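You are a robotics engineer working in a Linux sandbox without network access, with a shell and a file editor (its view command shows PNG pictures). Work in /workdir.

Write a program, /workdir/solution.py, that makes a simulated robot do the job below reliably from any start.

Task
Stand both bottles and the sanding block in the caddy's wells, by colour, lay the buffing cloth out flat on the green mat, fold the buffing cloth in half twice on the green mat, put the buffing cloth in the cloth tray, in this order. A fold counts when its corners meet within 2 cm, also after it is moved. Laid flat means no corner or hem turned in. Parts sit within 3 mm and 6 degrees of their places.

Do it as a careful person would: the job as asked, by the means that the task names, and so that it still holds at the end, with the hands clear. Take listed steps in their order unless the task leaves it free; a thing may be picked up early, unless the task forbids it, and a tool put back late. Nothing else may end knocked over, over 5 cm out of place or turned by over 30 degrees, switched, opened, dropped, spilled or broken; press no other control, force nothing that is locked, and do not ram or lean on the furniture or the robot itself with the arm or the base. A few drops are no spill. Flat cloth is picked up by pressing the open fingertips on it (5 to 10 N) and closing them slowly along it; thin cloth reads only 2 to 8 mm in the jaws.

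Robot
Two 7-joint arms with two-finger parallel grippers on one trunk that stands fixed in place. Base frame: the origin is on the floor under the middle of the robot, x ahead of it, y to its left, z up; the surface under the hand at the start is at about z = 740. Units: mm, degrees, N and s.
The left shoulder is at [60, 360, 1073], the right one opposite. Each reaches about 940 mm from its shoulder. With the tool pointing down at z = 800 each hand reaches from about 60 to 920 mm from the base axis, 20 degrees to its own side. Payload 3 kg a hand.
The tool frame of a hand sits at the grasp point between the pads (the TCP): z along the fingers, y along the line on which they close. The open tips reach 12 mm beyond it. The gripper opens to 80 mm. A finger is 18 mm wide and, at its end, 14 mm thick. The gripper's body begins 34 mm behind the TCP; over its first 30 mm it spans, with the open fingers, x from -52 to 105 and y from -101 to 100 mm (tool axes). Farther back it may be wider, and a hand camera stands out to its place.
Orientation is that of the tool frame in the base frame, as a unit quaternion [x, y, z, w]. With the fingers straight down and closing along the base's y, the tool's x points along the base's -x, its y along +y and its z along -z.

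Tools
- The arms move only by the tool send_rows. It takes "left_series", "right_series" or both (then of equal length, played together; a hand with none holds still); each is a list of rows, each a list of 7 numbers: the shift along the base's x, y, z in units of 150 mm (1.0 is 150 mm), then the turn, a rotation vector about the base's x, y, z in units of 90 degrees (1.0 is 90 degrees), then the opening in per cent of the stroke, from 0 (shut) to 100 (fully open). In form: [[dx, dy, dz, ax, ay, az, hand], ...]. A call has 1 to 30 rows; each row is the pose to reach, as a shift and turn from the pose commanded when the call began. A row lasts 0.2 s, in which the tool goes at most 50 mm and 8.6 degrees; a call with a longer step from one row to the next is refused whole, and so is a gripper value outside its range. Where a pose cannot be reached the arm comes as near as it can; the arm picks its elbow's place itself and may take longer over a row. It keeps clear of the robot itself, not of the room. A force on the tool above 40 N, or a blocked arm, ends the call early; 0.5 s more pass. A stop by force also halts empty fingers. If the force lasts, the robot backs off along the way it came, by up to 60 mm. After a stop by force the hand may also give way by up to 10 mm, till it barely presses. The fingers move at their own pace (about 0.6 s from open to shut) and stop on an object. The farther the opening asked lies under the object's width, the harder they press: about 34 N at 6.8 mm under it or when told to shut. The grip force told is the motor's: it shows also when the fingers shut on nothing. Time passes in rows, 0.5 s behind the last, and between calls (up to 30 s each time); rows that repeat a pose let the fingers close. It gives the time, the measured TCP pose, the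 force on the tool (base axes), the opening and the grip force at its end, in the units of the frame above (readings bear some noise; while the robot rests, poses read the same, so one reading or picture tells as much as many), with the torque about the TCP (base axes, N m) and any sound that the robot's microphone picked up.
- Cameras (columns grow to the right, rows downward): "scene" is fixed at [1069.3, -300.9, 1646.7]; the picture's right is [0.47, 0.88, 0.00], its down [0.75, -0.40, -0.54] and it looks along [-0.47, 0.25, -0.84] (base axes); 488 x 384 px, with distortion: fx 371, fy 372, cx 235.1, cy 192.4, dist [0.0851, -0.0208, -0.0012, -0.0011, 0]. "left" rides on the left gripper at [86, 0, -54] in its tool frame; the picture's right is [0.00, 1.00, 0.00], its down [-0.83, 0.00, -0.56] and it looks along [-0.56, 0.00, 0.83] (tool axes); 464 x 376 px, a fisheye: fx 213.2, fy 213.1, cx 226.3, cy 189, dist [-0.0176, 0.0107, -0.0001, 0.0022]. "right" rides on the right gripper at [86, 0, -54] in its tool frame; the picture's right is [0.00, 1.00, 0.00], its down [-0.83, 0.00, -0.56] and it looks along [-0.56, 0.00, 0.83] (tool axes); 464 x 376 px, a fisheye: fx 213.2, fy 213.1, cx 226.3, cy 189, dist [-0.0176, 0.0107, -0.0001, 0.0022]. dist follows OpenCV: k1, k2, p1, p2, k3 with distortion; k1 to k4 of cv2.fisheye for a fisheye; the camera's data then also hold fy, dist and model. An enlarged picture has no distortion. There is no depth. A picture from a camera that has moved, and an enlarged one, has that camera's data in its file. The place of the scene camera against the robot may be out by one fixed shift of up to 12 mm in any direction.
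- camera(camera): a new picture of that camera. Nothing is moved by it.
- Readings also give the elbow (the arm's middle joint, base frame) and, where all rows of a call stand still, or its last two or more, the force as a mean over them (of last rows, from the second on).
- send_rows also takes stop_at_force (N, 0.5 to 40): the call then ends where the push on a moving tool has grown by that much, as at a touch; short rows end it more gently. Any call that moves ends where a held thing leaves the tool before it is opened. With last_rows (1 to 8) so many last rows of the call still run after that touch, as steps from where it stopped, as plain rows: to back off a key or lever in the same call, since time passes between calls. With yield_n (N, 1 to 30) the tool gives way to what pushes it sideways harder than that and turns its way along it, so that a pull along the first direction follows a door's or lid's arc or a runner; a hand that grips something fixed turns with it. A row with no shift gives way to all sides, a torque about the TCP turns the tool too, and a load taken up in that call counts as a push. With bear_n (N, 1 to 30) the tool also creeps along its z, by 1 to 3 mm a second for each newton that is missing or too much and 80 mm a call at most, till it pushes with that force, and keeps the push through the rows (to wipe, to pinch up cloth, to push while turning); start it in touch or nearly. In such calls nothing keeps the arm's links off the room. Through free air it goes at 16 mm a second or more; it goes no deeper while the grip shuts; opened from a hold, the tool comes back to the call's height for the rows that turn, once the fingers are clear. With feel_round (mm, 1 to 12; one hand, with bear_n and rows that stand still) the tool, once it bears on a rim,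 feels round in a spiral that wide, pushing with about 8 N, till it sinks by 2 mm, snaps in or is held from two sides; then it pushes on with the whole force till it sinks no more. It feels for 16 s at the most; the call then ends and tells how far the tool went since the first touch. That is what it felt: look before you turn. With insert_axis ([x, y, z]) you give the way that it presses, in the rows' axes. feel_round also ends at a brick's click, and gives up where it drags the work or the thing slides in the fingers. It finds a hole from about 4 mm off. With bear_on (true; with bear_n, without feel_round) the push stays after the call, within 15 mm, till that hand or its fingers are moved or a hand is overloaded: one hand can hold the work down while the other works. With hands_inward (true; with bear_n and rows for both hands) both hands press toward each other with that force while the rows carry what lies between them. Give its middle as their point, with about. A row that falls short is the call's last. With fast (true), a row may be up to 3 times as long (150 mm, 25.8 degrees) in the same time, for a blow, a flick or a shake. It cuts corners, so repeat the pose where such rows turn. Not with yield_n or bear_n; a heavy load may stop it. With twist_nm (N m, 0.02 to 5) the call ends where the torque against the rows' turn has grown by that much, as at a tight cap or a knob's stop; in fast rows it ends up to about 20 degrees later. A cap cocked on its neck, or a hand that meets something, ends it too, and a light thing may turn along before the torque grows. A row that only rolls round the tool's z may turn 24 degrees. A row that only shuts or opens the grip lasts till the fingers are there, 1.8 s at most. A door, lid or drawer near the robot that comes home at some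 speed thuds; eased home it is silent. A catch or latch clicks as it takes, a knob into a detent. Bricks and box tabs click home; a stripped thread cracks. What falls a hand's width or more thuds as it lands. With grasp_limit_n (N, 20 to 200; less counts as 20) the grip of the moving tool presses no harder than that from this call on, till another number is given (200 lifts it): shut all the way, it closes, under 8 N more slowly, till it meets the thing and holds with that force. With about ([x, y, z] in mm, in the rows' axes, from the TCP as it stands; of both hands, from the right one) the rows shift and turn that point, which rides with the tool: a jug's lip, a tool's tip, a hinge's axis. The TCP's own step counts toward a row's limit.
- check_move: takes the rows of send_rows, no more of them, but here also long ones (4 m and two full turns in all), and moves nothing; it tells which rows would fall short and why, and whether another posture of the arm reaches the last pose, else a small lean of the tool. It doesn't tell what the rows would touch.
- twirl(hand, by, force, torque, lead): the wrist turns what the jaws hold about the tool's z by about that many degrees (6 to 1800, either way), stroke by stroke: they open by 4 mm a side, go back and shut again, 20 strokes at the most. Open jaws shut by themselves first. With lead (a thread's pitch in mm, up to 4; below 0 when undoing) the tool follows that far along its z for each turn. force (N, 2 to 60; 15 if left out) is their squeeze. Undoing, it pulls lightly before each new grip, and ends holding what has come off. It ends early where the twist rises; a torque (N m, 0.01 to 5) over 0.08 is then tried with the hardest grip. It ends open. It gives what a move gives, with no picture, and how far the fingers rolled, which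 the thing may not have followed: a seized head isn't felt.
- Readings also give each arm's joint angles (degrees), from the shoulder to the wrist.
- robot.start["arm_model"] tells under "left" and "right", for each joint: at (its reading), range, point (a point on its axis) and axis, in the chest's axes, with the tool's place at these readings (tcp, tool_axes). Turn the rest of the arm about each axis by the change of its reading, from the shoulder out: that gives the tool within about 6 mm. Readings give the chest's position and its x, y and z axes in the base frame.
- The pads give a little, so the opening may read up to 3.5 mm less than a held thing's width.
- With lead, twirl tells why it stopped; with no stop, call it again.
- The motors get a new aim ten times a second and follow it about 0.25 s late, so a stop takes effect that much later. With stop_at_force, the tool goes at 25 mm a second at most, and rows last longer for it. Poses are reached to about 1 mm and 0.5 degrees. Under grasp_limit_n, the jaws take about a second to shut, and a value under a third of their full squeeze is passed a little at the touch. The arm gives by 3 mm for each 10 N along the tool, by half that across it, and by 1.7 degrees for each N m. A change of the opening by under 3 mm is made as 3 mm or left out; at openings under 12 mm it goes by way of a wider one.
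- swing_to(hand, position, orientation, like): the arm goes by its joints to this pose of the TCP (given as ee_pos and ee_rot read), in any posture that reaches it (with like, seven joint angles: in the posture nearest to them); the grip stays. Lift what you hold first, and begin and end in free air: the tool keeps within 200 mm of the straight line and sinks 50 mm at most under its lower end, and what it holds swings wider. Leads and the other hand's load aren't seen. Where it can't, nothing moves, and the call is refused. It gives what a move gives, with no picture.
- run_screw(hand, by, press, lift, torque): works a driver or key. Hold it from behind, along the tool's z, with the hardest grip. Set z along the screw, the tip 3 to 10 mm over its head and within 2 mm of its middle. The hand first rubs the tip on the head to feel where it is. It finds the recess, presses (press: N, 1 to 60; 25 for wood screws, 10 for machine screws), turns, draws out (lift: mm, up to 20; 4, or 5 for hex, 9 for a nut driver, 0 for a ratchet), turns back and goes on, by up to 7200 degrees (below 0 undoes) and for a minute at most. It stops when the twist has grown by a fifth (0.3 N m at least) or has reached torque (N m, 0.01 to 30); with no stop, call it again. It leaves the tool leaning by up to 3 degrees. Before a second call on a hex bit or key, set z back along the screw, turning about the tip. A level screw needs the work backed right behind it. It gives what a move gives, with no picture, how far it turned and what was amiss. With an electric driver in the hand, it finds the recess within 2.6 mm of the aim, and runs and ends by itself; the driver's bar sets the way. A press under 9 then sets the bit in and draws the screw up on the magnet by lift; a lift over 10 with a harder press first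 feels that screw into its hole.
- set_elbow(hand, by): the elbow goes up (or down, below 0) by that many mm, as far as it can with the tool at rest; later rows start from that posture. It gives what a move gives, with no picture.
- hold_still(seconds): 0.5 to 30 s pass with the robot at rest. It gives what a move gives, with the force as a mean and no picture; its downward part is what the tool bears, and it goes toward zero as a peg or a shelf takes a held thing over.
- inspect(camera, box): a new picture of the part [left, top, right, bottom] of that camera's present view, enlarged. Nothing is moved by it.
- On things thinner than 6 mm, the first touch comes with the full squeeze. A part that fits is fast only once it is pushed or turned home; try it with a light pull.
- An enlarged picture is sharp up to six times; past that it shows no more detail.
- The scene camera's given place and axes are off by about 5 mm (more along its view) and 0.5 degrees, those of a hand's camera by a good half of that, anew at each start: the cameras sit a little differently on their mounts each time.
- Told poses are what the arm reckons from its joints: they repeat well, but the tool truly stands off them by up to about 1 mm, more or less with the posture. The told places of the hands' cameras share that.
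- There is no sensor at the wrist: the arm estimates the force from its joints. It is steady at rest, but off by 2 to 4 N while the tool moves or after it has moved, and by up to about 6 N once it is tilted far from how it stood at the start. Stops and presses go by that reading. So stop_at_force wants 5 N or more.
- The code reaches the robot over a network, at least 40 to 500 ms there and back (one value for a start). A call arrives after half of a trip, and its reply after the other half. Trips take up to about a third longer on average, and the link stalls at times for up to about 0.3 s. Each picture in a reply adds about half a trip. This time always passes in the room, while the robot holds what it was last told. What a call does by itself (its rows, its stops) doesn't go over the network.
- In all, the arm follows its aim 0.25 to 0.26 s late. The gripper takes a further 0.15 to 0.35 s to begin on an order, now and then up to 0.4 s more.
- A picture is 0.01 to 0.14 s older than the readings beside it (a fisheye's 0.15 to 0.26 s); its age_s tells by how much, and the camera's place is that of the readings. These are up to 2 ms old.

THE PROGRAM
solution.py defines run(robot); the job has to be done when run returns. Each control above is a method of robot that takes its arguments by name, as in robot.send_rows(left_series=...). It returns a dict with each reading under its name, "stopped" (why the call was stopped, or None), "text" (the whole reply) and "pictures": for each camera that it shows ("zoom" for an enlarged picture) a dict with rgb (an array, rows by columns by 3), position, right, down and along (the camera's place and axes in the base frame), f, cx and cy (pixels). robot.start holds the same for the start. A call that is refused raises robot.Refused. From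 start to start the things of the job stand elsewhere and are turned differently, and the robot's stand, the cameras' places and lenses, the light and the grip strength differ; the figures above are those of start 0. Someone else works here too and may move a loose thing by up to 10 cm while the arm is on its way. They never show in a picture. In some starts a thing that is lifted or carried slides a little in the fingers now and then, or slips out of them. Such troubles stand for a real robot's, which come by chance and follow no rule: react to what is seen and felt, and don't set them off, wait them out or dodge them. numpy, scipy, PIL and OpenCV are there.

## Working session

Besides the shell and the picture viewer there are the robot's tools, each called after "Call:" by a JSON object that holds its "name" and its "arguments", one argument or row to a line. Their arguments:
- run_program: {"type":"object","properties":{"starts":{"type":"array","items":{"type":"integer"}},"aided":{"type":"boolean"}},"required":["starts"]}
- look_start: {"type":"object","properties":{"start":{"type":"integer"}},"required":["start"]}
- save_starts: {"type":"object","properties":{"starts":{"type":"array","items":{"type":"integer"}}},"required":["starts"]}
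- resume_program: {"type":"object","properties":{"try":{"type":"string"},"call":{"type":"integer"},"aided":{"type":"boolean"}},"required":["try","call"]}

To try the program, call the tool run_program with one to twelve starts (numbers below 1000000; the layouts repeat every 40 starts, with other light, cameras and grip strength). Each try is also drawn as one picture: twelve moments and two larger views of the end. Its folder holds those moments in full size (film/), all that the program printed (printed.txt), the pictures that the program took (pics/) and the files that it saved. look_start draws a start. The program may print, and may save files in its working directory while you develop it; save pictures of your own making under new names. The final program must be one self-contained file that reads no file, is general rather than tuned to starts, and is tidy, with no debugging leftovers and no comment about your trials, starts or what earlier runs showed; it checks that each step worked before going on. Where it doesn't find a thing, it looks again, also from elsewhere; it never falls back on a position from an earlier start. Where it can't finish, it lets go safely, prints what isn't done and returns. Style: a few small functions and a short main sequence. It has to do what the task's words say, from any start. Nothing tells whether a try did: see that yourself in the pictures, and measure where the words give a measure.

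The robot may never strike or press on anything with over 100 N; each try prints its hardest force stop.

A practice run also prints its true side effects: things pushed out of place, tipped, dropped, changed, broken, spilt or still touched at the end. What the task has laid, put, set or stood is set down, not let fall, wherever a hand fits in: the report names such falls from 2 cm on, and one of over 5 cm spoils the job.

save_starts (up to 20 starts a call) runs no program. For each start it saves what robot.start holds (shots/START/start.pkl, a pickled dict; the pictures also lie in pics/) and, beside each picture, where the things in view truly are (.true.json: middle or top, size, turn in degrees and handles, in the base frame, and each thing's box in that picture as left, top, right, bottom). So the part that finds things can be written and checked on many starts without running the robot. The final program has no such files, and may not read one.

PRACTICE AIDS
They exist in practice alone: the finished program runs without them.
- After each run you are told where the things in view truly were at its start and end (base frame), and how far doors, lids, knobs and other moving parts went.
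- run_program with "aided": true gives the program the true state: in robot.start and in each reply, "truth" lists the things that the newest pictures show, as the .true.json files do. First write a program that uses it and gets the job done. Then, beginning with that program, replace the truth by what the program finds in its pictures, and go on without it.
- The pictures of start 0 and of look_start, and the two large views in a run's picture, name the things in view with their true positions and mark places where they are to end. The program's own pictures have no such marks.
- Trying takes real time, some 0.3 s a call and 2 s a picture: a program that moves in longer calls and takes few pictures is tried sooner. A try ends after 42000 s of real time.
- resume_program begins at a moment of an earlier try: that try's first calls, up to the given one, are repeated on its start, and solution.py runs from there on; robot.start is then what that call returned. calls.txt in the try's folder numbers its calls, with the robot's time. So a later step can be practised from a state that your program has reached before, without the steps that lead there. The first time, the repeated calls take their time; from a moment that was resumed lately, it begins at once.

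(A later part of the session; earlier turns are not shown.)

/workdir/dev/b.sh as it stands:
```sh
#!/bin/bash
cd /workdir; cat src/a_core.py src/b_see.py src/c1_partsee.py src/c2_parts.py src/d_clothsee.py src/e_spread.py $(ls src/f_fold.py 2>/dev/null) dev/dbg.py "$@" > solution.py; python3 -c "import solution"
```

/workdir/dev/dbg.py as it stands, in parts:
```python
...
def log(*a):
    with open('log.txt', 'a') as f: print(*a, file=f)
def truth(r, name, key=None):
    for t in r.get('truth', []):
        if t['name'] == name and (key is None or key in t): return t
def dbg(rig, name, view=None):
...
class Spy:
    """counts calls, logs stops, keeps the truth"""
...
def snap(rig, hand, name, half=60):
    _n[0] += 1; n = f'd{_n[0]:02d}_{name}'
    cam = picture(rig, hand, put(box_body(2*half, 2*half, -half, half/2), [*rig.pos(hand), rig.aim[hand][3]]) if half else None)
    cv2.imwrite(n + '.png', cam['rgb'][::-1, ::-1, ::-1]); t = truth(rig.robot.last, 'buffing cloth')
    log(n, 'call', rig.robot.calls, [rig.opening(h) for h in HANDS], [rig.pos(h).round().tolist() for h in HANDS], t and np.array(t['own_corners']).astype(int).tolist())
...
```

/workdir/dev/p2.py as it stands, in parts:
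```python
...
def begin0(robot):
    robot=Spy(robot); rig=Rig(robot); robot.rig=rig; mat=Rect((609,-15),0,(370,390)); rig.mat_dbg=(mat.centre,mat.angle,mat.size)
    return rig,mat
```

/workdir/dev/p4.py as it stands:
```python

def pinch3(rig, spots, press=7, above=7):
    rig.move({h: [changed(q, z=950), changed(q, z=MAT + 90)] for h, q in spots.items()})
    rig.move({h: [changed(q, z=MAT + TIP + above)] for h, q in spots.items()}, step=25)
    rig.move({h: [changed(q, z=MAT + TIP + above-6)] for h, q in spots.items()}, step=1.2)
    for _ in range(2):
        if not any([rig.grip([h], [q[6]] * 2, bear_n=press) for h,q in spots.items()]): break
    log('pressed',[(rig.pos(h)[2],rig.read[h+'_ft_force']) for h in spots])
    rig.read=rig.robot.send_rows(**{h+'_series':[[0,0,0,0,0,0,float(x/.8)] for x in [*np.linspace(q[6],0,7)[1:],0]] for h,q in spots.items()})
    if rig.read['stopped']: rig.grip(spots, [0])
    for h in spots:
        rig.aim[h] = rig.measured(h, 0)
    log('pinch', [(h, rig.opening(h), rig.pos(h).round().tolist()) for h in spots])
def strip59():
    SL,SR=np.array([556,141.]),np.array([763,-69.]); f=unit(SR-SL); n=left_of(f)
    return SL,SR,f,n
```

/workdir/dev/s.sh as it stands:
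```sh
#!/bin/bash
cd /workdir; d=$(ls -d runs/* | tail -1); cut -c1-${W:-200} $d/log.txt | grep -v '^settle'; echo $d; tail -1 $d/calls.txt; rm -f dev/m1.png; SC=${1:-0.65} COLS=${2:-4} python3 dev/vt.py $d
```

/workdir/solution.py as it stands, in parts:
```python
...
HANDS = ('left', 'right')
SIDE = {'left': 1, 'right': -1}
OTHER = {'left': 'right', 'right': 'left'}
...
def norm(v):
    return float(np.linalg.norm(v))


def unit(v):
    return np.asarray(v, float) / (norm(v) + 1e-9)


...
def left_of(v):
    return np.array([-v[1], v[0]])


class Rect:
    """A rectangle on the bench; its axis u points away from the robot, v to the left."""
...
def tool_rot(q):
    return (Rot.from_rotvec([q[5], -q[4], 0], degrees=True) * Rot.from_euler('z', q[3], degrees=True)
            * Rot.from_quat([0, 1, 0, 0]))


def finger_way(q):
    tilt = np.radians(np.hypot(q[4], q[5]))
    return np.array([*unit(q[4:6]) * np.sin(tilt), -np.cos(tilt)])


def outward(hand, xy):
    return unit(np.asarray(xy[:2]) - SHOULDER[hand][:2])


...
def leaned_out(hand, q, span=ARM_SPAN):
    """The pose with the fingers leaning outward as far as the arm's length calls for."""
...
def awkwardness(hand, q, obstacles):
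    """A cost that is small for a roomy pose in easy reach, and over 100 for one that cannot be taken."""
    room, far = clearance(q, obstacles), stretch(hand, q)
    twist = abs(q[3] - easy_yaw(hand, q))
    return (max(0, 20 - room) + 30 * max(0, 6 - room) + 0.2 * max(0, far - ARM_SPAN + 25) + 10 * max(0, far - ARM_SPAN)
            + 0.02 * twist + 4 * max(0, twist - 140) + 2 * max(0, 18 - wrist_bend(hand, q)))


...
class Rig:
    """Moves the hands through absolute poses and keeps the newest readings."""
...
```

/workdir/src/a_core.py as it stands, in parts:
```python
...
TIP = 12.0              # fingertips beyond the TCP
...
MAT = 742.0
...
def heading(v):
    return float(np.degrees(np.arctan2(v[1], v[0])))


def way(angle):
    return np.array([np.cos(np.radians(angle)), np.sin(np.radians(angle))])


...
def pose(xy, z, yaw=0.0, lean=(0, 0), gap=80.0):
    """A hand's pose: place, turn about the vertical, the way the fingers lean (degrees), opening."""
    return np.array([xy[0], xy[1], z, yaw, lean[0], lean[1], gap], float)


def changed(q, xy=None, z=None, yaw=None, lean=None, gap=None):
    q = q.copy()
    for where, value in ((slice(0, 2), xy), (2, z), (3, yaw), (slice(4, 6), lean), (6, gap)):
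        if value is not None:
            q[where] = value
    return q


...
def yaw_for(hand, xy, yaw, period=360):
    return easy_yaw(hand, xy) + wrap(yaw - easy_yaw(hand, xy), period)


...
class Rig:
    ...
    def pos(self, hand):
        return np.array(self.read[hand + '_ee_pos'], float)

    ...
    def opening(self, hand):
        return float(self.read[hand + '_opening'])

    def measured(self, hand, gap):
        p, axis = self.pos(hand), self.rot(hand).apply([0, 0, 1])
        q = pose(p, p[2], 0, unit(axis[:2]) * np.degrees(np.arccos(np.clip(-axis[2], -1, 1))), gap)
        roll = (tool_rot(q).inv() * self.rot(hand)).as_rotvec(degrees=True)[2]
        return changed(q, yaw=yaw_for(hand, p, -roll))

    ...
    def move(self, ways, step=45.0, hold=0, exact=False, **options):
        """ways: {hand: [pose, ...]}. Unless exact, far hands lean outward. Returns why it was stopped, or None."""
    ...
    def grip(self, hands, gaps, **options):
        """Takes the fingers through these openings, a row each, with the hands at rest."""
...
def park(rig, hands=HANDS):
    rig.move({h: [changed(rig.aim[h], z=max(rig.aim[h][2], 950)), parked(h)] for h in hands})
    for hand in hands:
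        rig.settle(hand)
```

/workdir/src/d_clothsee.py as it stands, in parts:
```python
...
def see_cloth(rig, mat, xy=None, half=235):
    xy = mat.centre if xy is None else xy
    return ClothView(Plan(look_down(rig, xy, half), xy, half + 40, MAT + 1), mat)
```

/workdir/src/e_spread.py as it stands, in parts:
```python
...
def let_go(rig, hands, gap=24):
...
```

View /workdir/dev/m1.png

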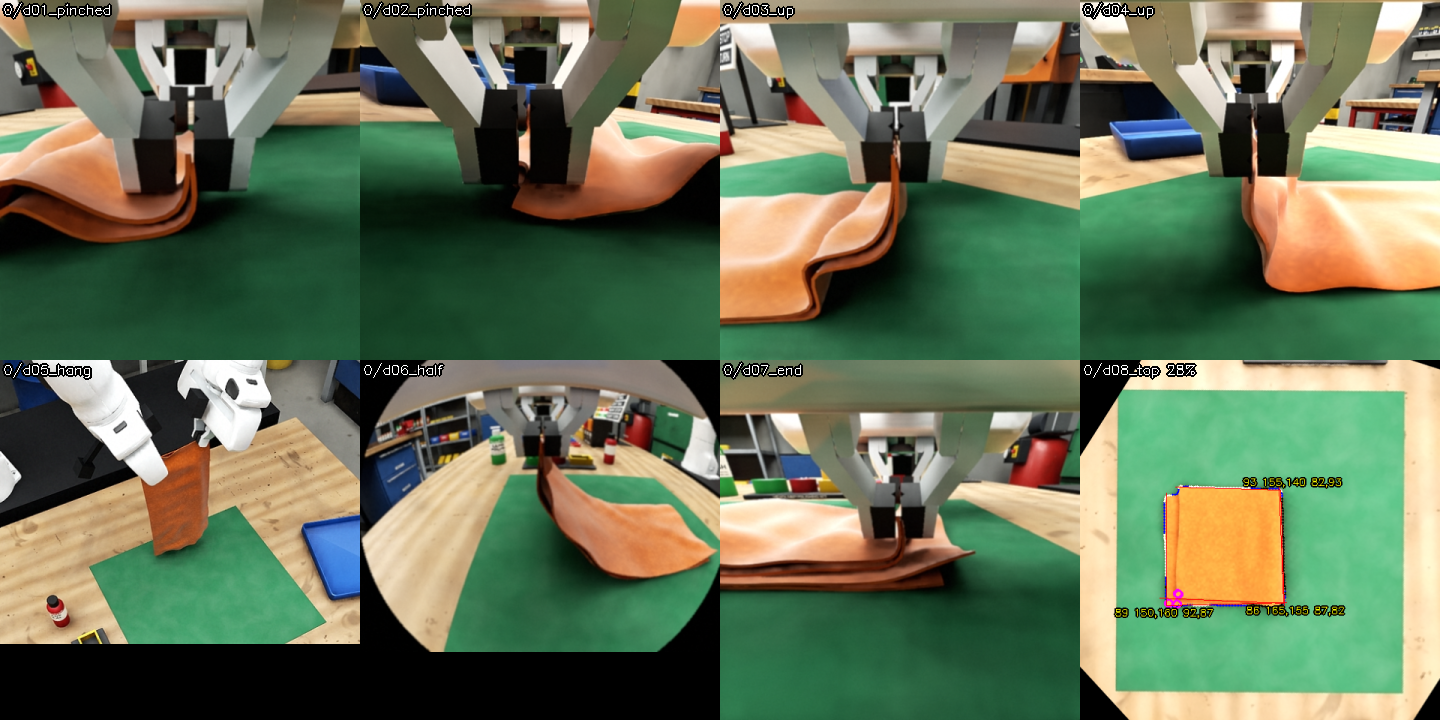

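```bash
cd /workdir; cat > dev/j5.py <<'E'

def run(robot):
    rig,mat=begin0(robot); park(rig); A='left'
    S=np.array([487,72.]); d=way(-45); p=S+BITE2*d; yaw=yaw_for(A,p,heading(d)+90,180)
    pinch3(rig,{A:pose(p,MAT,yaw,ROLL*d,GAP)},above=10,press=6)
    snap(rig,A,'pinched',30)
    q=pose(p,MAT,yaw,gap=0)
    rig.move({A:[changed(q,xy=p+20*d,z=MAT+70)]},step=20); snap(rig,A,'up',40)
    T=np.array([691,353.]); lead=way(118); start,end=T-112*lead,T+92*lead; y2=yaw-17
    rig.move({A:[changed(q,xy=p+80*d,z=MAT+170),changed(q,xy=p+110*d,z=MAT+270),changed(q,xy=start,z=MAT+270,yaw=y2)]},step=30,hold=3)
    dbg(rig,'hang'); snap(rig,A,'hang',0)
    rig.move({A:[changed(q,xy=start,z=MAT+215,yaw=y2),changed(q,xy=end,z=MAT+30,yaw=y2)]},step=20); snap(rig,A,'end',50)
    let_go(rig,[A],40)
    v=see_cloth(rig,mat,T,150); dbg(rig,'top',v)
    print('real',round(time.time()-_T0))
BITE2,GAP,ROLL=32,72,7
E
dev/b.sh dev/p2.py dev/p3.py dev/p4.py dev/j5.py
```

```text
(no output)
```

Call:
{"name": "resume_program", "arguments": {
  "try": "061_start0",
  "call": 120,
  "aided": true
}}

```text
start 0: the program ran to its end; ended at 361 s after 22 calls; force stops 0; side effects: none; picture: runs/062_start0/film.png
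truly, at the start (base frame, mm): polish bottle middle [852.0, -316.0, 790.0], turned -155.0 degrees; sealant bottle middle [525.0, -319.0, 786.0], turned 58.0 degrees; sanding block middle [676.0, -437.0, 763.0], turned -91.0 degrees; buffing cloth middle [568.0, 45.0, 763.0], its own corners [[608.0, -19.0, 743.0], [663.0, 52.0, 767.0], [519.0, 28.0, 743.0], [504.0, -41.0, 753.0]], 22% lying open; green mat top [609.0, -15.0, 742.0], turned 90.0 degrees; cloth tray top [691.0, 353.0, 744.0], turned 73.0 degrees; polishing caddy middle [680.0, -285.0, 754.0], turned -180.0 degrees; red plug middle [583.0, -530.0, 746.0], turned 90.0 degrees; right lamp cluster middle [485.0, -601.0, 804.0], turned 90.0 degrees; red plug middle [583.0, -580.0, 746.0], turned 90.0 degrees; red test lead middle [702.0, -555.0, 742.0]; cloth tray middle [691.0, 353.0, 752.0], turned 73.0 degrees; blue plug middle [583.0, -630.0, 746.0], turned 90.0 degrees; blue plug middle [583.0, -680.0, 746.0], turned 90.0 degrees
truly, at the end (base frame, mm): polish bottle middle [852.0, -316.0, 790.0], turned -155.0 degrees; sealant bottle middle [525.0, -319.0, 786.0], turned 58.0 degrees; sanding block middle [676.0, -437.0, 763.0], turned -91.0 degrees; buffing cloth middle [692.0, 356.0, 758.0], its own corners [[637.0, 455.0, 763.0], [752.0, 353.0, 745.0], [631.0, 453.0, 752.0], [637.0, 454.0, 756.0]], 26% lying open; green mat top [609.0, -15.0, 742.0], turned 90.0 degrees; cloth tray top [691.0, 353.0, 744.0], turned 73.0 degrees; cloth tray middle [691.0, 353.0, 752.0], turned 73.0 degrees
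real 187
```

```bash
cd /workdir; dev/s.sh 0.75 3
```

```text
pressed [(np.float64(759.7), [-0.8, 1.1, 6.3])]
pinch [('left', 4.2, [510.0, 49.0, 759.0])]
d01_pinched call 10 [4.2, 80.0] [[510.0, 49.0, 759.0], [520.0, -330.0, 1190.0]] [[511, 51, 768], [501, 67, 743], [507, 48, 757], [508, 49, 763]]
d02_up call 12 [4.0, 80.0] [[524.0, 34.0, 810.0], [520.0, -330.0, 1190.0]] [[525, 35, 819], [501, 66, 750], [520, 33, 808], [522, 34, 815]]
d03_hang t 345.6 call 14 [3.8, 80.0] [[745, 255, 1021], [747, 367, 779], [740, 254, 1009], [742, 255, 1016]] 0.15
d04_hang call 15 [3.8, 80.0] [[743.0, 255.0, 1012.0], [520.0, -330.0, 1190.0]] [[745, 255, 1021], [755, 346, 769], [740, 254, 1010], [742, 255, 1016]]
d05_end call 17 [3.8, 80.0] [[648.0, 434.0, 773.0], [520.0, -330.0, 1190.0]] [[650, 434, 781], [752, 353, 745], [645, 434, 770], [647, 434, 777]]
d06_top t 360.2 call 22 [80.0, 80.0] [[637, 455, 763], [752, 353, 745], [631, 453, 752], [637, 454, 756]] 0.26
runs/062_start0
142 360.4 s inspect
```

View /workdir/dev/m1.png

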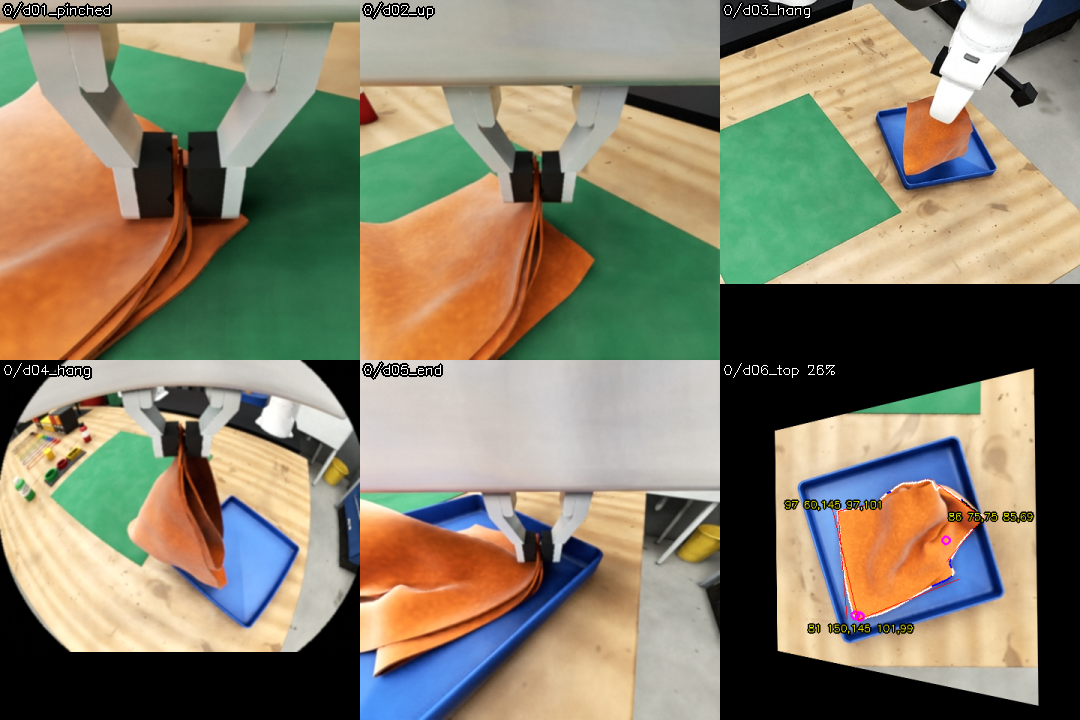

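```bash
cd /workdir; cat > dev/j6.py <<'E'

def run(robot):
    rig,mat=begin0(robot); A='left'
    v=see_cloth(rig,mat); park(rig)
    o=v.outline; E=o[np.argmax(o[:,0]-abs(o[:,1]-v.centre[1]))]; log(E,v.centre)
    d=way(180); p=E+BITE2*d; yaw=yaw_for(A,p,heading(d)+90,180)
    pinch3(rig,{A:pose(p,MAT,yaw,ROLL*d,GAP)},above=5+(GAP/2+14)*np.sin(np.radians(ROLL)),press=5)
    snap(rig,A,'pinched',30)
    q=pose(p,MAT,yaw,gap=0)
    rig.move({A:[changed(q,xy=p+20*d,z=MAT+70)]},step=20); snap(rig,A,'up',40)
    T=np.array([691,353.]); lead=way(-17); start,end=T-90*lead,T+58*lead; y2=yaw-17
    rig.move({A:[changed(q,xy=p+70*d,z=MAT+140),changed(q,xy=p+90*d,z=MAT+200),changed(q,xy=start,z=MAT+200,yaw=y2)]},step=30,hold=3)
    dbg(rig,'hang')
    rig.move({A:[changed(q,xy=start,z=MAT+155,yaw=y2),changed(q,xy=(start+end)/2,z=MAT+92,yaw=y2)]},step=20); snap(rig,A,'mid',0)
    rig.move({A:[changed(q,xy=end,z=MAT+30,yaw=y2)]},step=20); snap(rig,A,'end',50)
    let_go(rig,[A],50)
    v=see_cloth(rig,mat,T,150); dbg(rig,'top',v)
    print('real',round(time.time()-_T0))
BITE2,GAP,ROLL=26,66,14
E
dev/b.sh dev/p2.py dev/p3.py dev/p4.py dev/j6.py
```

```text
(no output)
```

Call:
{"name": "resume_program", "arguments": {
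  "try": "061_start0",
  "call": 120,
  "aided": true
}}

```text
start 0: the program ran to its end; ended at 347 s after 24 calls; force stops 0; side effects: none; picture: runs/063_start0/film.png
truly, at the start (base frame, mm): polish bottle middle [852.0, -316.0, 790.0], turned -155.0 degrees; sealant bottle middle [525.0, -319.0, 786.0], turned 58.0 degrees; sanding block middle [676.0, -437.0, 763.0], turned -91.0 degrees; buffing cloth middle [568.0, 45.0, 763.0], its own corners [[608.0, -19.0, 743.0], [663.0, 52.0, 767.0], [519.0, 28.0, 743.0], [504.0, -41.0, 753.0]], 22% lying open; green mat top [609.0, -15.0, 742.0], turned 90.0 degrees; cloth tray top [691.0, 353.0, 744.0], turned 73.0 degrees; polishing caddy middle [680.0, -285.0, 754.0], turned -180.0 degrees; red plug middle [583.0, -530.0, 746.0], turned 90.0 degrees; right lamp cluster middle [485.0, -601.0, 804.0], turned 90.0 degrees; red plug middle [583.0, -580.0, 746.0], turned 90.0 degrees; red test lead middle [702.0, -555.0, 742.0]; cloth tray middle [691.0, 353.0, 752.0], turned 73.0 degrees; blue plug middle [583.0, -630.0, 746.0], turned 90.0 degrees; blue plug middle [583.0, -680.0, 746.0], turned 90.0 degrees
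truly, at the end (base frame, mm): polish bottle middle [852.0, -316.0, 790.0], turned -155.0 degrees; sealant bottle middle [525.0, -319.0, 786.0], turned 58.0 degrees; sanding block middle [676.0, -437.0, 763.0], turned -91.0 degrees; buffing cloth middle [694.0, 348.0, 753.0], its own corners [[661.0, 433.0, 752.0], [654.0, 409.0, 745.0], [627.0, 409.0, 748.0], [658.0, 428.0, 752.0]], 24% lying open; green mat top [609.0, -15.0, 742.0], turned 90.0 degrees; cloth tray top [691.0, 353.0, 744.0], turned 73.0 degrees; cloth tray middle [691.0, 353.0, 752.0], turned 73.0 degrees
real 67
```

```bash
cd /workdir; HALF=160 dev/s.sh 0.75 3
```

```text
[640.          -5.72227794] [561.05086434  -5.86130805]
pressed [(np.float64(764.9), [-3.2, 1.3, 6.0])]
pinch [('left', 5.1, [614.0, -6.0, 762.0])]
d01_pinched call 12 [5.1, 80.0] [[614.0, -6.0, 762.0], [520.0, -331.0, 1190.0]] [[506, 58, 756], [498, 70, 745], [487, 69, 753], [503, 57, 756]]
d02_up call 14 [4.9, 80.0] [[593.0, -6.0, 812.0], [520.0, -331.0, 1190.0]] [[510, 60, 755], [499, 70, 744], [488, 69, 751], [508, 59, 754]]
d03_hang t 334.2 call 16 [4.9, 80.0] [[604, 451, 827], [650, 423, 791], [635, 428, 784], [615, 440, 815]] 0.08
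d04_mid call 18 [4.9, 80.0] [[675.0, 358.0, 835.0], [520.0, -331.0, 1190.0]] [[623, 433, 748], [650, 417, 745], [626, 427, 745], [625, 429, 747]]
d05_end call 20 [4.9, 80.0] [[747.0, 336.0, 772.0], [520.0, -330.0, 1190.0]] [[663, 427, 752], [654, 409, 745], [630, 408, 754], [661, 425, 753]]
d06_top t 346.5 call 24 [77.5, 80.0] [[661, 433, 752], [654, 409, 745], [627, 409, 748], [658, 428, 752]] 0.24
runs/063_start0
144 346.6 s inspect
```

View /workdir/dev/m1.png

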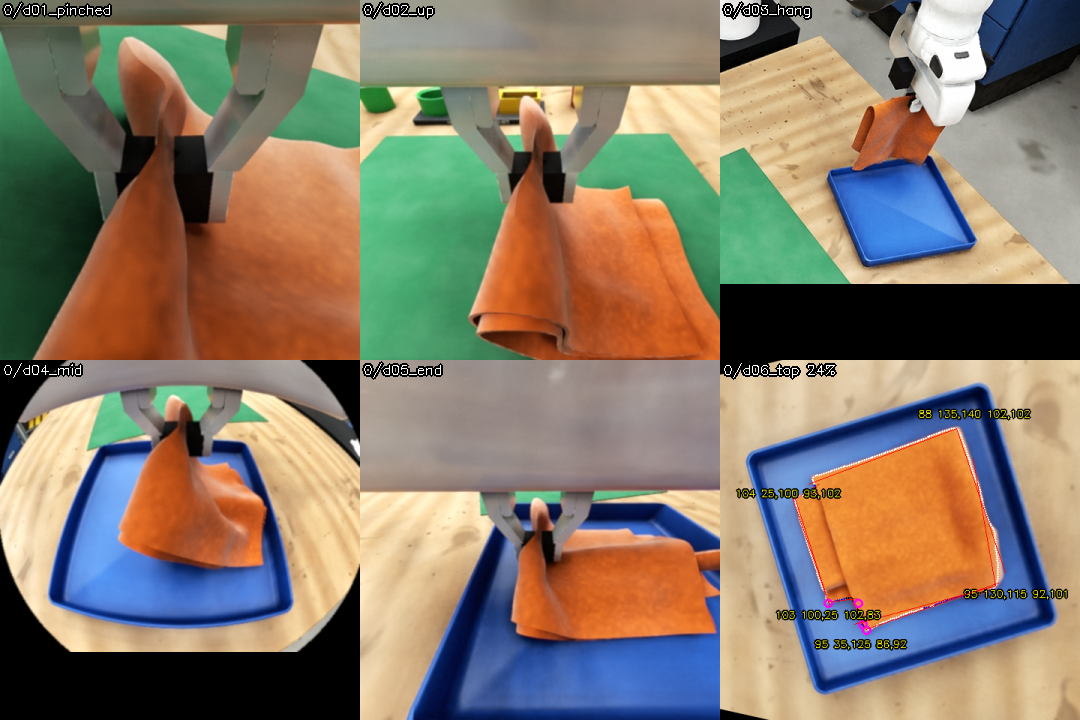

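```bash
cd /workdir; cat >> dev/p4.py <<'E'
def scoop(rig, spots, d, push, above, press=5, pic=True):
    rig.move({h: [changed(q, z=950), changed(q, z=MAT + 90)] for h, q in spots.items()})
    rig.move({h: [changed(q, z=MAT + TIP + above)] for h, q in spots.items()}, step=25)
    rig.move({h: [changed(q, z=MAT + TIP + above-6)] for h, q in spots.items()}, step=1.2)
    for h,q in spots.items(): rig.grip([h], [q[6]] * 2, bear_n=press)
    log('pressed',[(rig.pos(h).tolist(),rig.read[h+'_ft_force']) for h in spots])
    if push:
        rig.read=rig.robot.send_rows(**{h+'_series':[[float(d[0]*x/150),float(d[1]*x/150),0,0,0,0,float(q[6]/.8)] for x in np.linspace(0,push,int(push/4)+1)[1:]] for h,q in spots.items()})
        log('pushed',[(rig.pos(h).tolist(),rig.read[h+'_ft_force']) for h in spots])
        if pic: snap(rig,list(spots)[0],'pushed',42)
    rig.read=rig.robot.send_rows(**{h+'_series':[[0,0,0,0,0,0,float(x/.8)] for x in [*np.linspace(q[6],0,7)[1:],0]] for h,q in spots.items()})
    if rig.read['stopped']: rig.grip(spots, [0])
    for h in spots:
        rig.aim[h] = rig.measured(h, 0)
    log('pinch', [(h, rig.opening(h), rig.pos(h).round().tolist()) for h in spots])
E
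sed -i 's/pinch3(rig,{A:pose(p,MAT,yaw,ROLL\*d,GAP)},above=10,press=6)/scoop(rig,{A:pose(p,MAT,yaw,ROLL*d,GAP)},d,20,8.5); p=p+20*d/; s/^BITE2.*/BITE2,GAP,ROLL=32,76,4/; s/T+92\*lead/T+70*lead/; s/z=MAT+215/z=MAT+195/; s/\[A\],40/[A],50/' dev/j5.py; dev/b.sh dev/p2.py dev/p3.py dev/p4.py dev/j5.py
```

```text
(no output)
```

Call:
{"name": "resume_program", "arguments": {
  "try": "061_start0",
  "call": 120,
  "aided": true
}}

```text
start 0: the program ran to its end; ended at 356 s after 23 calls; force stops 0; side effects: none; picture: runs/064_start0/film.png
truly, at the start (base frame, mm): polish bottle middle [852.0, -316.0, 790.0], turned -155.0 degrees; sealant bottle middle [525.0, -319.0, 786.0], turned 58.0 degrees; sanding block middle [676.0, -437.0, 763.0], turned -91.0 degrees; buffing cloth middle [568.0, 45.0, 763.0], its own corners [[608.0, -19.0, 743.0], [663.0, 52.0, 767.0], [519.0, 28.0, 743.0], [504.0, -41.0, 753.0]], 22% lying open; green mat top [609.0, -15.0, 742.0], turned 90.0 degrees; cloth tray top [691.0, 353.0, 744.0], turned 73.0 degrees; polishing caddy middle [680.0, -285.0, 754.0], turned -180.0 degrees; red plug middle [583.0, -530.0, 746.0], turned 90.0 degrees; right lamp cluster middle [485.0, -601.0, 804.0], turned 90.0 degrees; red plug middle [583.0, -580.0, 746.0], turned 90.0 degrees; red test lead middle [702.0, -555.0, 742.0]; cloth tray middle [691.0, 353.0, 752.0], turned 73.0 degrees; blue plug middle [583.0, -630.0, 746.0], turned 90.0 degrees; blue plug middle [583.0, -680.0, 746.0], turned 90.0 degrees
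truly, at the end (base frame, mm): polish bottle middle [852.0, -316.0, 790.0], turned -155.0 degrees; sealant bottle middle [525.0, -319.0, 786.0], turned 58.0 degrees; sanding block middle [676.0, -437.0, 763.0], turned -91.0 degrees; buffing cloth middle [688.0, 375.0, 754.0], its own corners [[637.0, 442.0, 787.0], [652.0, 428.0, 745.0], [642.0, 442.0, 753.0], [637.0, 435.0, 760.0]], 24% lying open; green mat top [609.0, -15.0, 742.0], turned 90.0 degrees; cloth tray top [691.0, 353.0, 744.0], turned 73.0 degrees; cloth tray middle [691.0, 353.0, 752.0], turned 73.0 degrees
real 98
```

```bash
cd /workdir; HALF=160 dev/s.sh 0.7 4
```

```text
pressed [([509.6, 49.4, 757.6], [-1.3, 0.1, 4.2])]
pushed [([523.4, 35.6, 757.6], [-2.6, 1.3, 5.6])]
d01_pushed call 10 [76.2, 80.0] [[523.0, 36.0, 758.0], [520.0, -330.0, 1190.0]] [[500, 57, 758], [502, 65, 743], [495, 59, 753], [499, 57, 754]]
pinch [('left', 4.8, [524.0, 35.0, 757.0])]
d02_pinched call 12 [4.8, 80.0] [[524.0, 35.0, 757.0], [520.0, -330.0, 1190.0]] [[521, 31, 791], [528, 39, 743], [522, 34, 753], [518, 30, 760]]
d03_up call 14 [4.8, 80.0] [[538.0, 22.0, 810.0], [520.0, -330.0, 1190.0]] [[537, 16, 844], [541, 27, 797], [535, 22, 806], [531, 17, 813]]
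d04_hang t 341.7 call 16 [4.8, 80.0] [[741, 249, 1045], [748, 258, 998], [742, 254, 1008], [737, 252, 1015]] 0.12
d05_hang call 17 [4.8, 80.0] [[744.0, 254.0, 1012.0], [520.0, -330.0, 1190.0]] [[741, 249, 1045], [748, 258, 998], [742, 254, 1008], [737, 252, 1015]]
d06_end call 19 [4.8, 80.0] [[658.0, 415.0, 772.0], [520.0, -330.0, 1190.0]] [[655, 410, 806], [663, 419, 758], [656, 416, 768], [651, 413, 775]]
d07_top t 355.5 call 23 [80.0, 80.0] [[637, 442, 787], [652, 428, 745], [642, 442, 753], [637, 435, 760]] 0.24
runs/064_start0
143 355.6 s inspect
```

View /workdir/dev/m1.png

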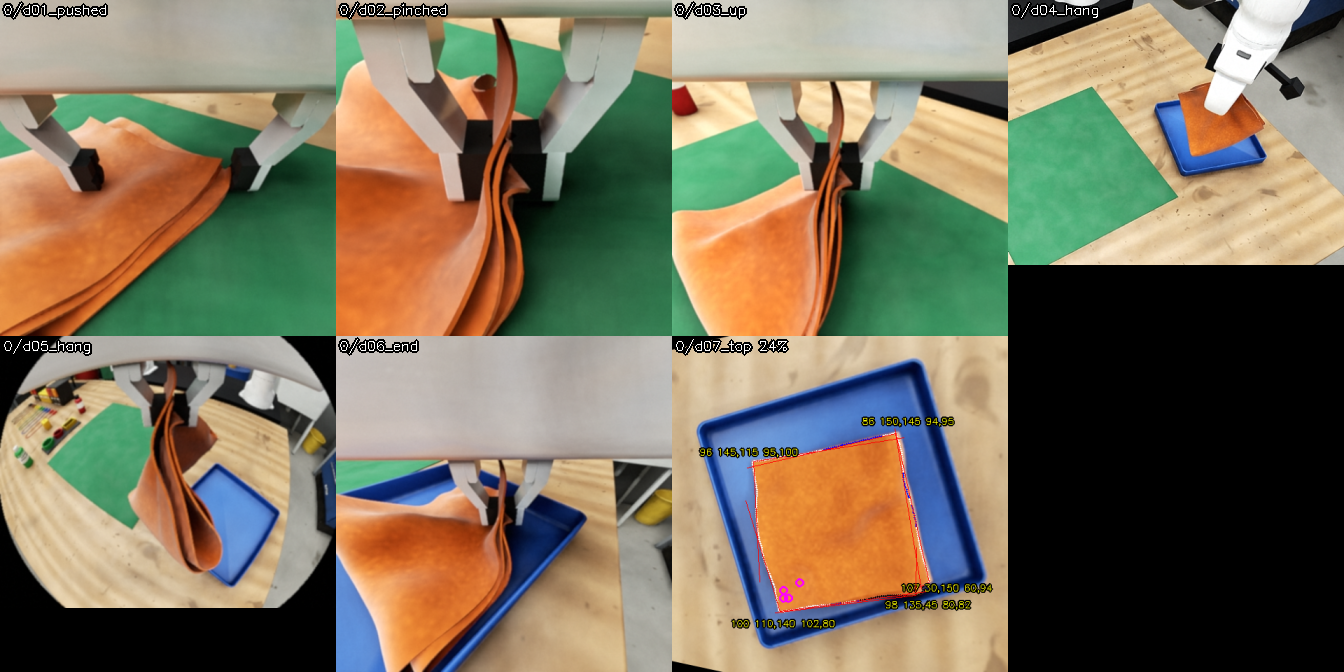

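```bash
cd /workdir; grep -h "changed by as much" runs/01[2-7]*/log.txt | head -1; cp src/e_spread.py old/e_spread_v1.py; rm src/e_spread.py; cat > src/e_hold.py <<'E'


# ---------------------------------------------------------------- holding the cloth

PINCH_GAP = 56.0
LAYER = 1.5             # thickness of the cloth under a fingertip
SCOOP_TILT = 4.5


def holds(rig, hands):
    return all(rig.opening(h) > 0.8 for h in hands)


def tipped(q, lean):
    """The pose with the whole hand turned about a level axis."""
    turned_to = Rot.from_rotvec([lean[1], -lean[0], 0], degrees=True) * tool_rot(q)
    axis = turned_to.apply([0, 0, 1])
    q = changed(q, lean=unit(axis[:2]) * np.degrees(np.arccos(np.clip(-axis[2], -1, 1))))
    return changed(q, yaw=q[3] - (tool_rot(q).inv() * turned_to).as_rotvec(degrees=True)[2])


def resting(q, floor):
    """The pose at the height at which the lowest edge of the fingertips is on a floor."""
    return changed(q, z=floor + np.abs(tool_rot(q).as_matrix()[2]) @ [9, q[6] / 2 + 13, TIP])


def pair_poses(middle, z, angle, width, lean=(0, 0), gap=0.0):
    """Both hands on a line that runs at this angle from the right one to the left one, cameras outward.
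    Hands that are close lean apart."""
    apart = np.clip((230 - width) / 5, 0, 27)
    return {h: tipped(pose(middle + SIDE[h] * width / 2 * way(angle), z, angle - 90 - 90 * SIDE[h],
                           -SIDE[h] * apart * way(angle), gap), lean) for h in HANDS}


def strain(poses, obstacles, exact=False):
    """The awkwardness of one hand's pose or of both, with what it costs to have a wrist near the other arm."""
    taken = {h: q if exact else leaned_out(h, q) for h, q in poses.items()}
    cost = sum(awkwardness(h, q, obstacles) + 0.3 * norm(q[4:6] - poses[h][4:6]) for h, q in taken.items())
    wrists = {h: (q[:3] - 207 * finger_way(q))[:2] for h, q in taken.items()}
    for hand in HANDS if len(poses) > 1 else ():
        out, between = outward(hand, wrists[hand]), wrists[OTHER[hand]] - wrists[hand]
        aside = -SIDE[hand] * between @ left_of(out)
        cost += 0.004 * max(0, 200 - aside - max(0, between @ out)) ** 2
    return cost


def carry(rig, stations, **how):
    """Takes the holding hands through stations of poses. Tells whether they got there with the cloth."""
    stopped = rig.move({h: [s[h] for s in stations] for h in stations[0]}, **{'step': 30, **how})
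    return not stopped and holds(rig, stations[0])


def swing(middle, angle, goal, goal_angle, z, width):
    return [pair_poses(middle + (goal - middle) * t, z, angle + (goal_angle - angle) * t, width)
            for t in np.linspace(0, 1, 2 + int(abs(goal_angle - angle) / 8))]


def touch_down(rig, spots, press, depth):
    """Sets the open fingertips gently on the mat, or on cloth that is at most this deep."""
    if (rig.move({h: [changed(rig.aim[h], z=max(rig.aim[h][2], 950)), changed(q, z=950)] for h, q in spots.items()})
            or rig.move({h: [resting(q, MAT + 70), resting(q, MAT + depth + 4)] for h, q in spots.items()},
                        step=30, exact=True)):
        return False
    for h, q in spots.items():
        rig.move({h: [resting(q, q[2] - 1.5)]}, step=1.4, exact=True, stop_at_force=12)
    for h, q in spots.items():
        rig.grip([h], [q[6]] * 2, bear_n=press)
    log('  pressed', [(round(rig.pos(h)[2] - resting(q, MAT)[2], 1), rig.read[h + '_ft_force'][2]) for h, q in spots.items()])
    return True


def shift(rig, hands, by, rows=1):
    """Moves the hands on from their commanded poses, so that a push is kept."""
    rig.read = rig.robot.send_rows(**{h + '_series': [
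        [*(np.asarray(by) * (i + 1) / rows / 150).tolist(), 0, 0, 0, float(rig.aim[h][6] / 0.8)] for i in range(rows)]
        for h in hands})


def shut(rig, hands):
    if rig.grip(hands, [*np.linspace(max(rig.aim[h][6] for h in hands), 0, 7)[1:], 0]):
        rig.grip(hands, [0, 0])
    for h in hands:
        rig.aim[h] = rig.measured(h, 0)
    log('  shut', [rig.opening(h) for h in hands], 'call', rig.robot.calls)
    return holds(rig, hands)


def pinch(rig, spots, depth):
    """Presses the open fingertips on the cloth and closes them along it, which raises a ridge in its top layer."""
    return touch_down(rig, spots, 7, depth) and shut(rig, spots)


def scoop(rig, spots, inward, push, layers):
    """Takes all layers at an edge: the outer fingertip pushes them along the mat,
    then the fingers close just above them, so that the inner one drags none."""
    if not touch_down(rig, spots, 4, 1):
        return False
    shift(rig, spots, [*(push * inward), 0], int(push / 4))
    gap = max(q[6] for q in spots.values())
    shift(rig, spots, [0, 0, RAISE + layers * LAYER - (gap / 2 + 13) * np.sin(np.radians(SCOOP_TILT))])
    return shut(rig, spots)
RAISE = 2.0


def let_go(rig, hands, gap=30):
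    """Opens the fingers and draws them back."""
    gap = max(gap, *(rig.aim[h][6] for h in hands))
    rig.grip(hands, [gap, gap])
    ways = {}
    for h in hands:
        q = rig.measured(h, gap)
        q[:3] -= 40 * finger_way(q)
        ways[h] = [q, changed(q, z=q[2] + 60)]
    rig.move(ways, step=25)
E
cat > dev/b.sh <<'E'
#!/bin/bash
cd /workdir; cat $(ls src/[a-y]*.py) dev/dbg.py "$@" > solution.py; python3 -c "import solution"
E
cat > dev/q.py <<'E'

def begin(robot,m=None):
    robot=Spy(robot); rig=Rig(robot); robot.rig=rig
    t=truth(robot.start,'green mat'); mat=Rect(t['top'],t['yaw'],t['size']) if t else Rect((609,-15),0,(370,390)); rig.mat_dbg=(mat.centre,mat.angle,mat.size)
    return rig,mat
E
cat > dev/j7.py <<'E'

def run(robot):
    rig,mat=begin(robot); park(rig)
    SL,SR=np.array([556,141.]),np.array([766,-70.]); f=unit(SR-SL); n=left_of(f)
    for S,d,gap,push in ((SL+2*n-2*f,f,44,14),):
        mid=S-75*n+(gap/2-4)*d; angle=heading(n); w=112
        scoop(rig,pair_poses(mid,MAT,angle,w,SCOOP_TILT*d,gap),d,push,2); mid=mid+push*d
        snap(rig,'left','pinched',30); snap(rig,'right','pinched',30)
        carry(rig,[pair_poses(mid+10*d,MAT+50,angle,w)],step=20); snap(rig,'left','up',35)
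        carry(rig,[pair_poses(mid-5*d,MAT+24,angle,w,15*d)],step=20); let_go(rig,HANDS,50); snap(rig,'left','rel',0)
    park(rig)
    d=-f; gap,push=56,12; p=SR+2*n+2*f-19*n+(gap/2-4)*d
    q=tipped(pose(p,MAT,yaw_for('right',p,heading(n)),gap=gap),SCOOP_TILT*d)
    scoop(rig,{'right':q},d,push,2); snap(rig,'right','pinched',30)
    q=rig.aim['right']; carry(rig,[{'right':changed(q,z=MAT+50,xy=q[:2]+10*d)}],step=20); snap(rig,'right','up',35)
    carry(rig,[{'right':changed(q,z=MAT+24,xy=q[:2]-5*d)}],step=20); let_go(rig,['right'],50); snap(rig,'right','rel',0)
    print('real',round(time.time()-_T0))
E
dev/b.sh dev/q.py dev/j7.py
```

```text
  STOP call 17 stopped in row 1 (right hand): the force on the tool changed by as much as was asked; the commanded pose now l
```

Call:
{"name": "resume_program", "arguments": {
  "try": "059_start0",
  "call": 92,
  "aided": true
}}

```text
start 0: the program ran to its end; ended at 320 s after 37 calls; force stops 0; side effects: none; picture: runs/065_start0/film.png
truly, at the start (base frame, mm): polish bottle middle [852.0, -316.0, 790.0], turned -155.0 degrees; sealant bottle middle [525.0, -319.0, 786.0], turned 58.0 degrees; sanding block middle [676.0, -437.0, 763.0], turned -91.0 degrees; buffing cloth middle [568.0, 45.0, 763.0], its own corners [[608.0, -19.0, 743.0], [663.0, 52.0, 767.0], [519.0, 28.0, 743.0], [504.0, -41.0, 753.0]], 22% lying open; green mat top [609.0, -15.0, 742.0], turned 90.0 degrees; cloth tray top [691.0, 353.0, 744.0], turned 73.0 degrees; polishing caddy middle [680.0, -285.0, 754.0], turned -180.0 degrees; red plug middle [583.0, -530.0, 746.0], turned 90.0 degrees; right lamp cluster middle [485.0, -601.0, 804.0], turned 90.0 degrees; red plug middle [583.0, -580.0, 746.0], turned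 90.0 degrees; red test lead middle [702.0, -555.0, 742.0]; cloth tray middle [691.0, 353.0, 752.0], turned 73.0 degrees; blue plug middle [583.0, -630.0, 746.0], turned 90.0 degrees; blue plug middle [583.0, -680.0, 746.0], turned 90.0 degrees
truly, at the end (base frame, mm): polish bottle middle [852.0, -316.0, 790.0], turned -155.0 degrees; sealant bottle middle [525.0, -319.0, 786.0], turned 58.0 degrees; sanding block middle [676.0, -437.0, 763.0], turned -91.0 degrees; buffing cloth middle [620.0, -13.0, 747.0], its own corners [[565.0, 130.0, 750.0], [757.0, -63.0, 743.0], [754.0, -59.0, 743.0], [558.0, 130.0, 746.0]], 47% lying open; green mat top [609.0, -15.0, 742.0], turned 90.0 degrees; cloth tray top [691.0, 353.0, 744.0], turned 73.0 degrees; polishing caddy middle [680.0, -285.0, 754.0], turned -180.0 degrees; cloth tray middle [691.0, 353.0, 752.0], turned 73.0 degrees
real 111
```

```bash
cd /workdir; dev/s.sh 0.7 4
```

```text
  pressed [(np.float64(-0.2), 4.8), (np.float64(0.2), 2.3)]
  STOP call 12 stopped in row 1 (left hand): the held thing left the tool; the commanded pose is now the measured one
  shut [7.4, 3.8] call 13
d01_pinched call 14 [7.4, 3.8] [[565.0, 107.0, 761.0], [486.0, 29.0, 762.0]] [[573, 119, 760], [760, -68, 745], [766, -70, 743], [571, 118, 756]]
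d02_pinched call 15 [7.4, 3.8] [[565.0, 107.0, 761.0], [486.0, 29.0, 762.0]] [[573, 119, 760], [760, -68, 745], [766, -70, 743], [571, 118, 756]]
d03_up call 17 [0.8, 2.5] [[572.0, 100.0, 792.0], [493.0, 20.0, 791.0]] [[582, 110, 782], [760, -68, 745], [766, -70, 743], [561, 129, 754]]
d04_rel call 21 [49.6, 50.2] [[566.0, 130.0, 860.0], [464.0, 27.0, 861.0]] [[565, 128, 751], [760, -68, 745], [766, -70, 743], [558, 130, 746]]
  pressed [(np.float64(0.0), 5.4)]
  shut [4.0] call 30
d05_pinched call 31 [79.4, 4.0] [[520.0, 330.0, 1191.0], [730.0, -57.0, 757.0]] [[564, 130, 751], [740, -48, 746], [742, -45, 743], [558, 130, 746]]
d06_up call 33 [79.4, 3.8] [[520.0, 330.0, 1191.0], [724.0, -51.0, 792.0]] [[564, 130, 751], [733, -42, 780], [735, -39, 777], [558, 130, 746]]
d07_rel call 37 [79.4, 50.0] [[520.0, 330.0, 1191.0], [735.0, -63.0, 865.0]] [[565, 130, 750], [757, -63, 743], [754, -59, 743], [558, 130, 746]]
runs/065_start0
129 319.6 s camera
```

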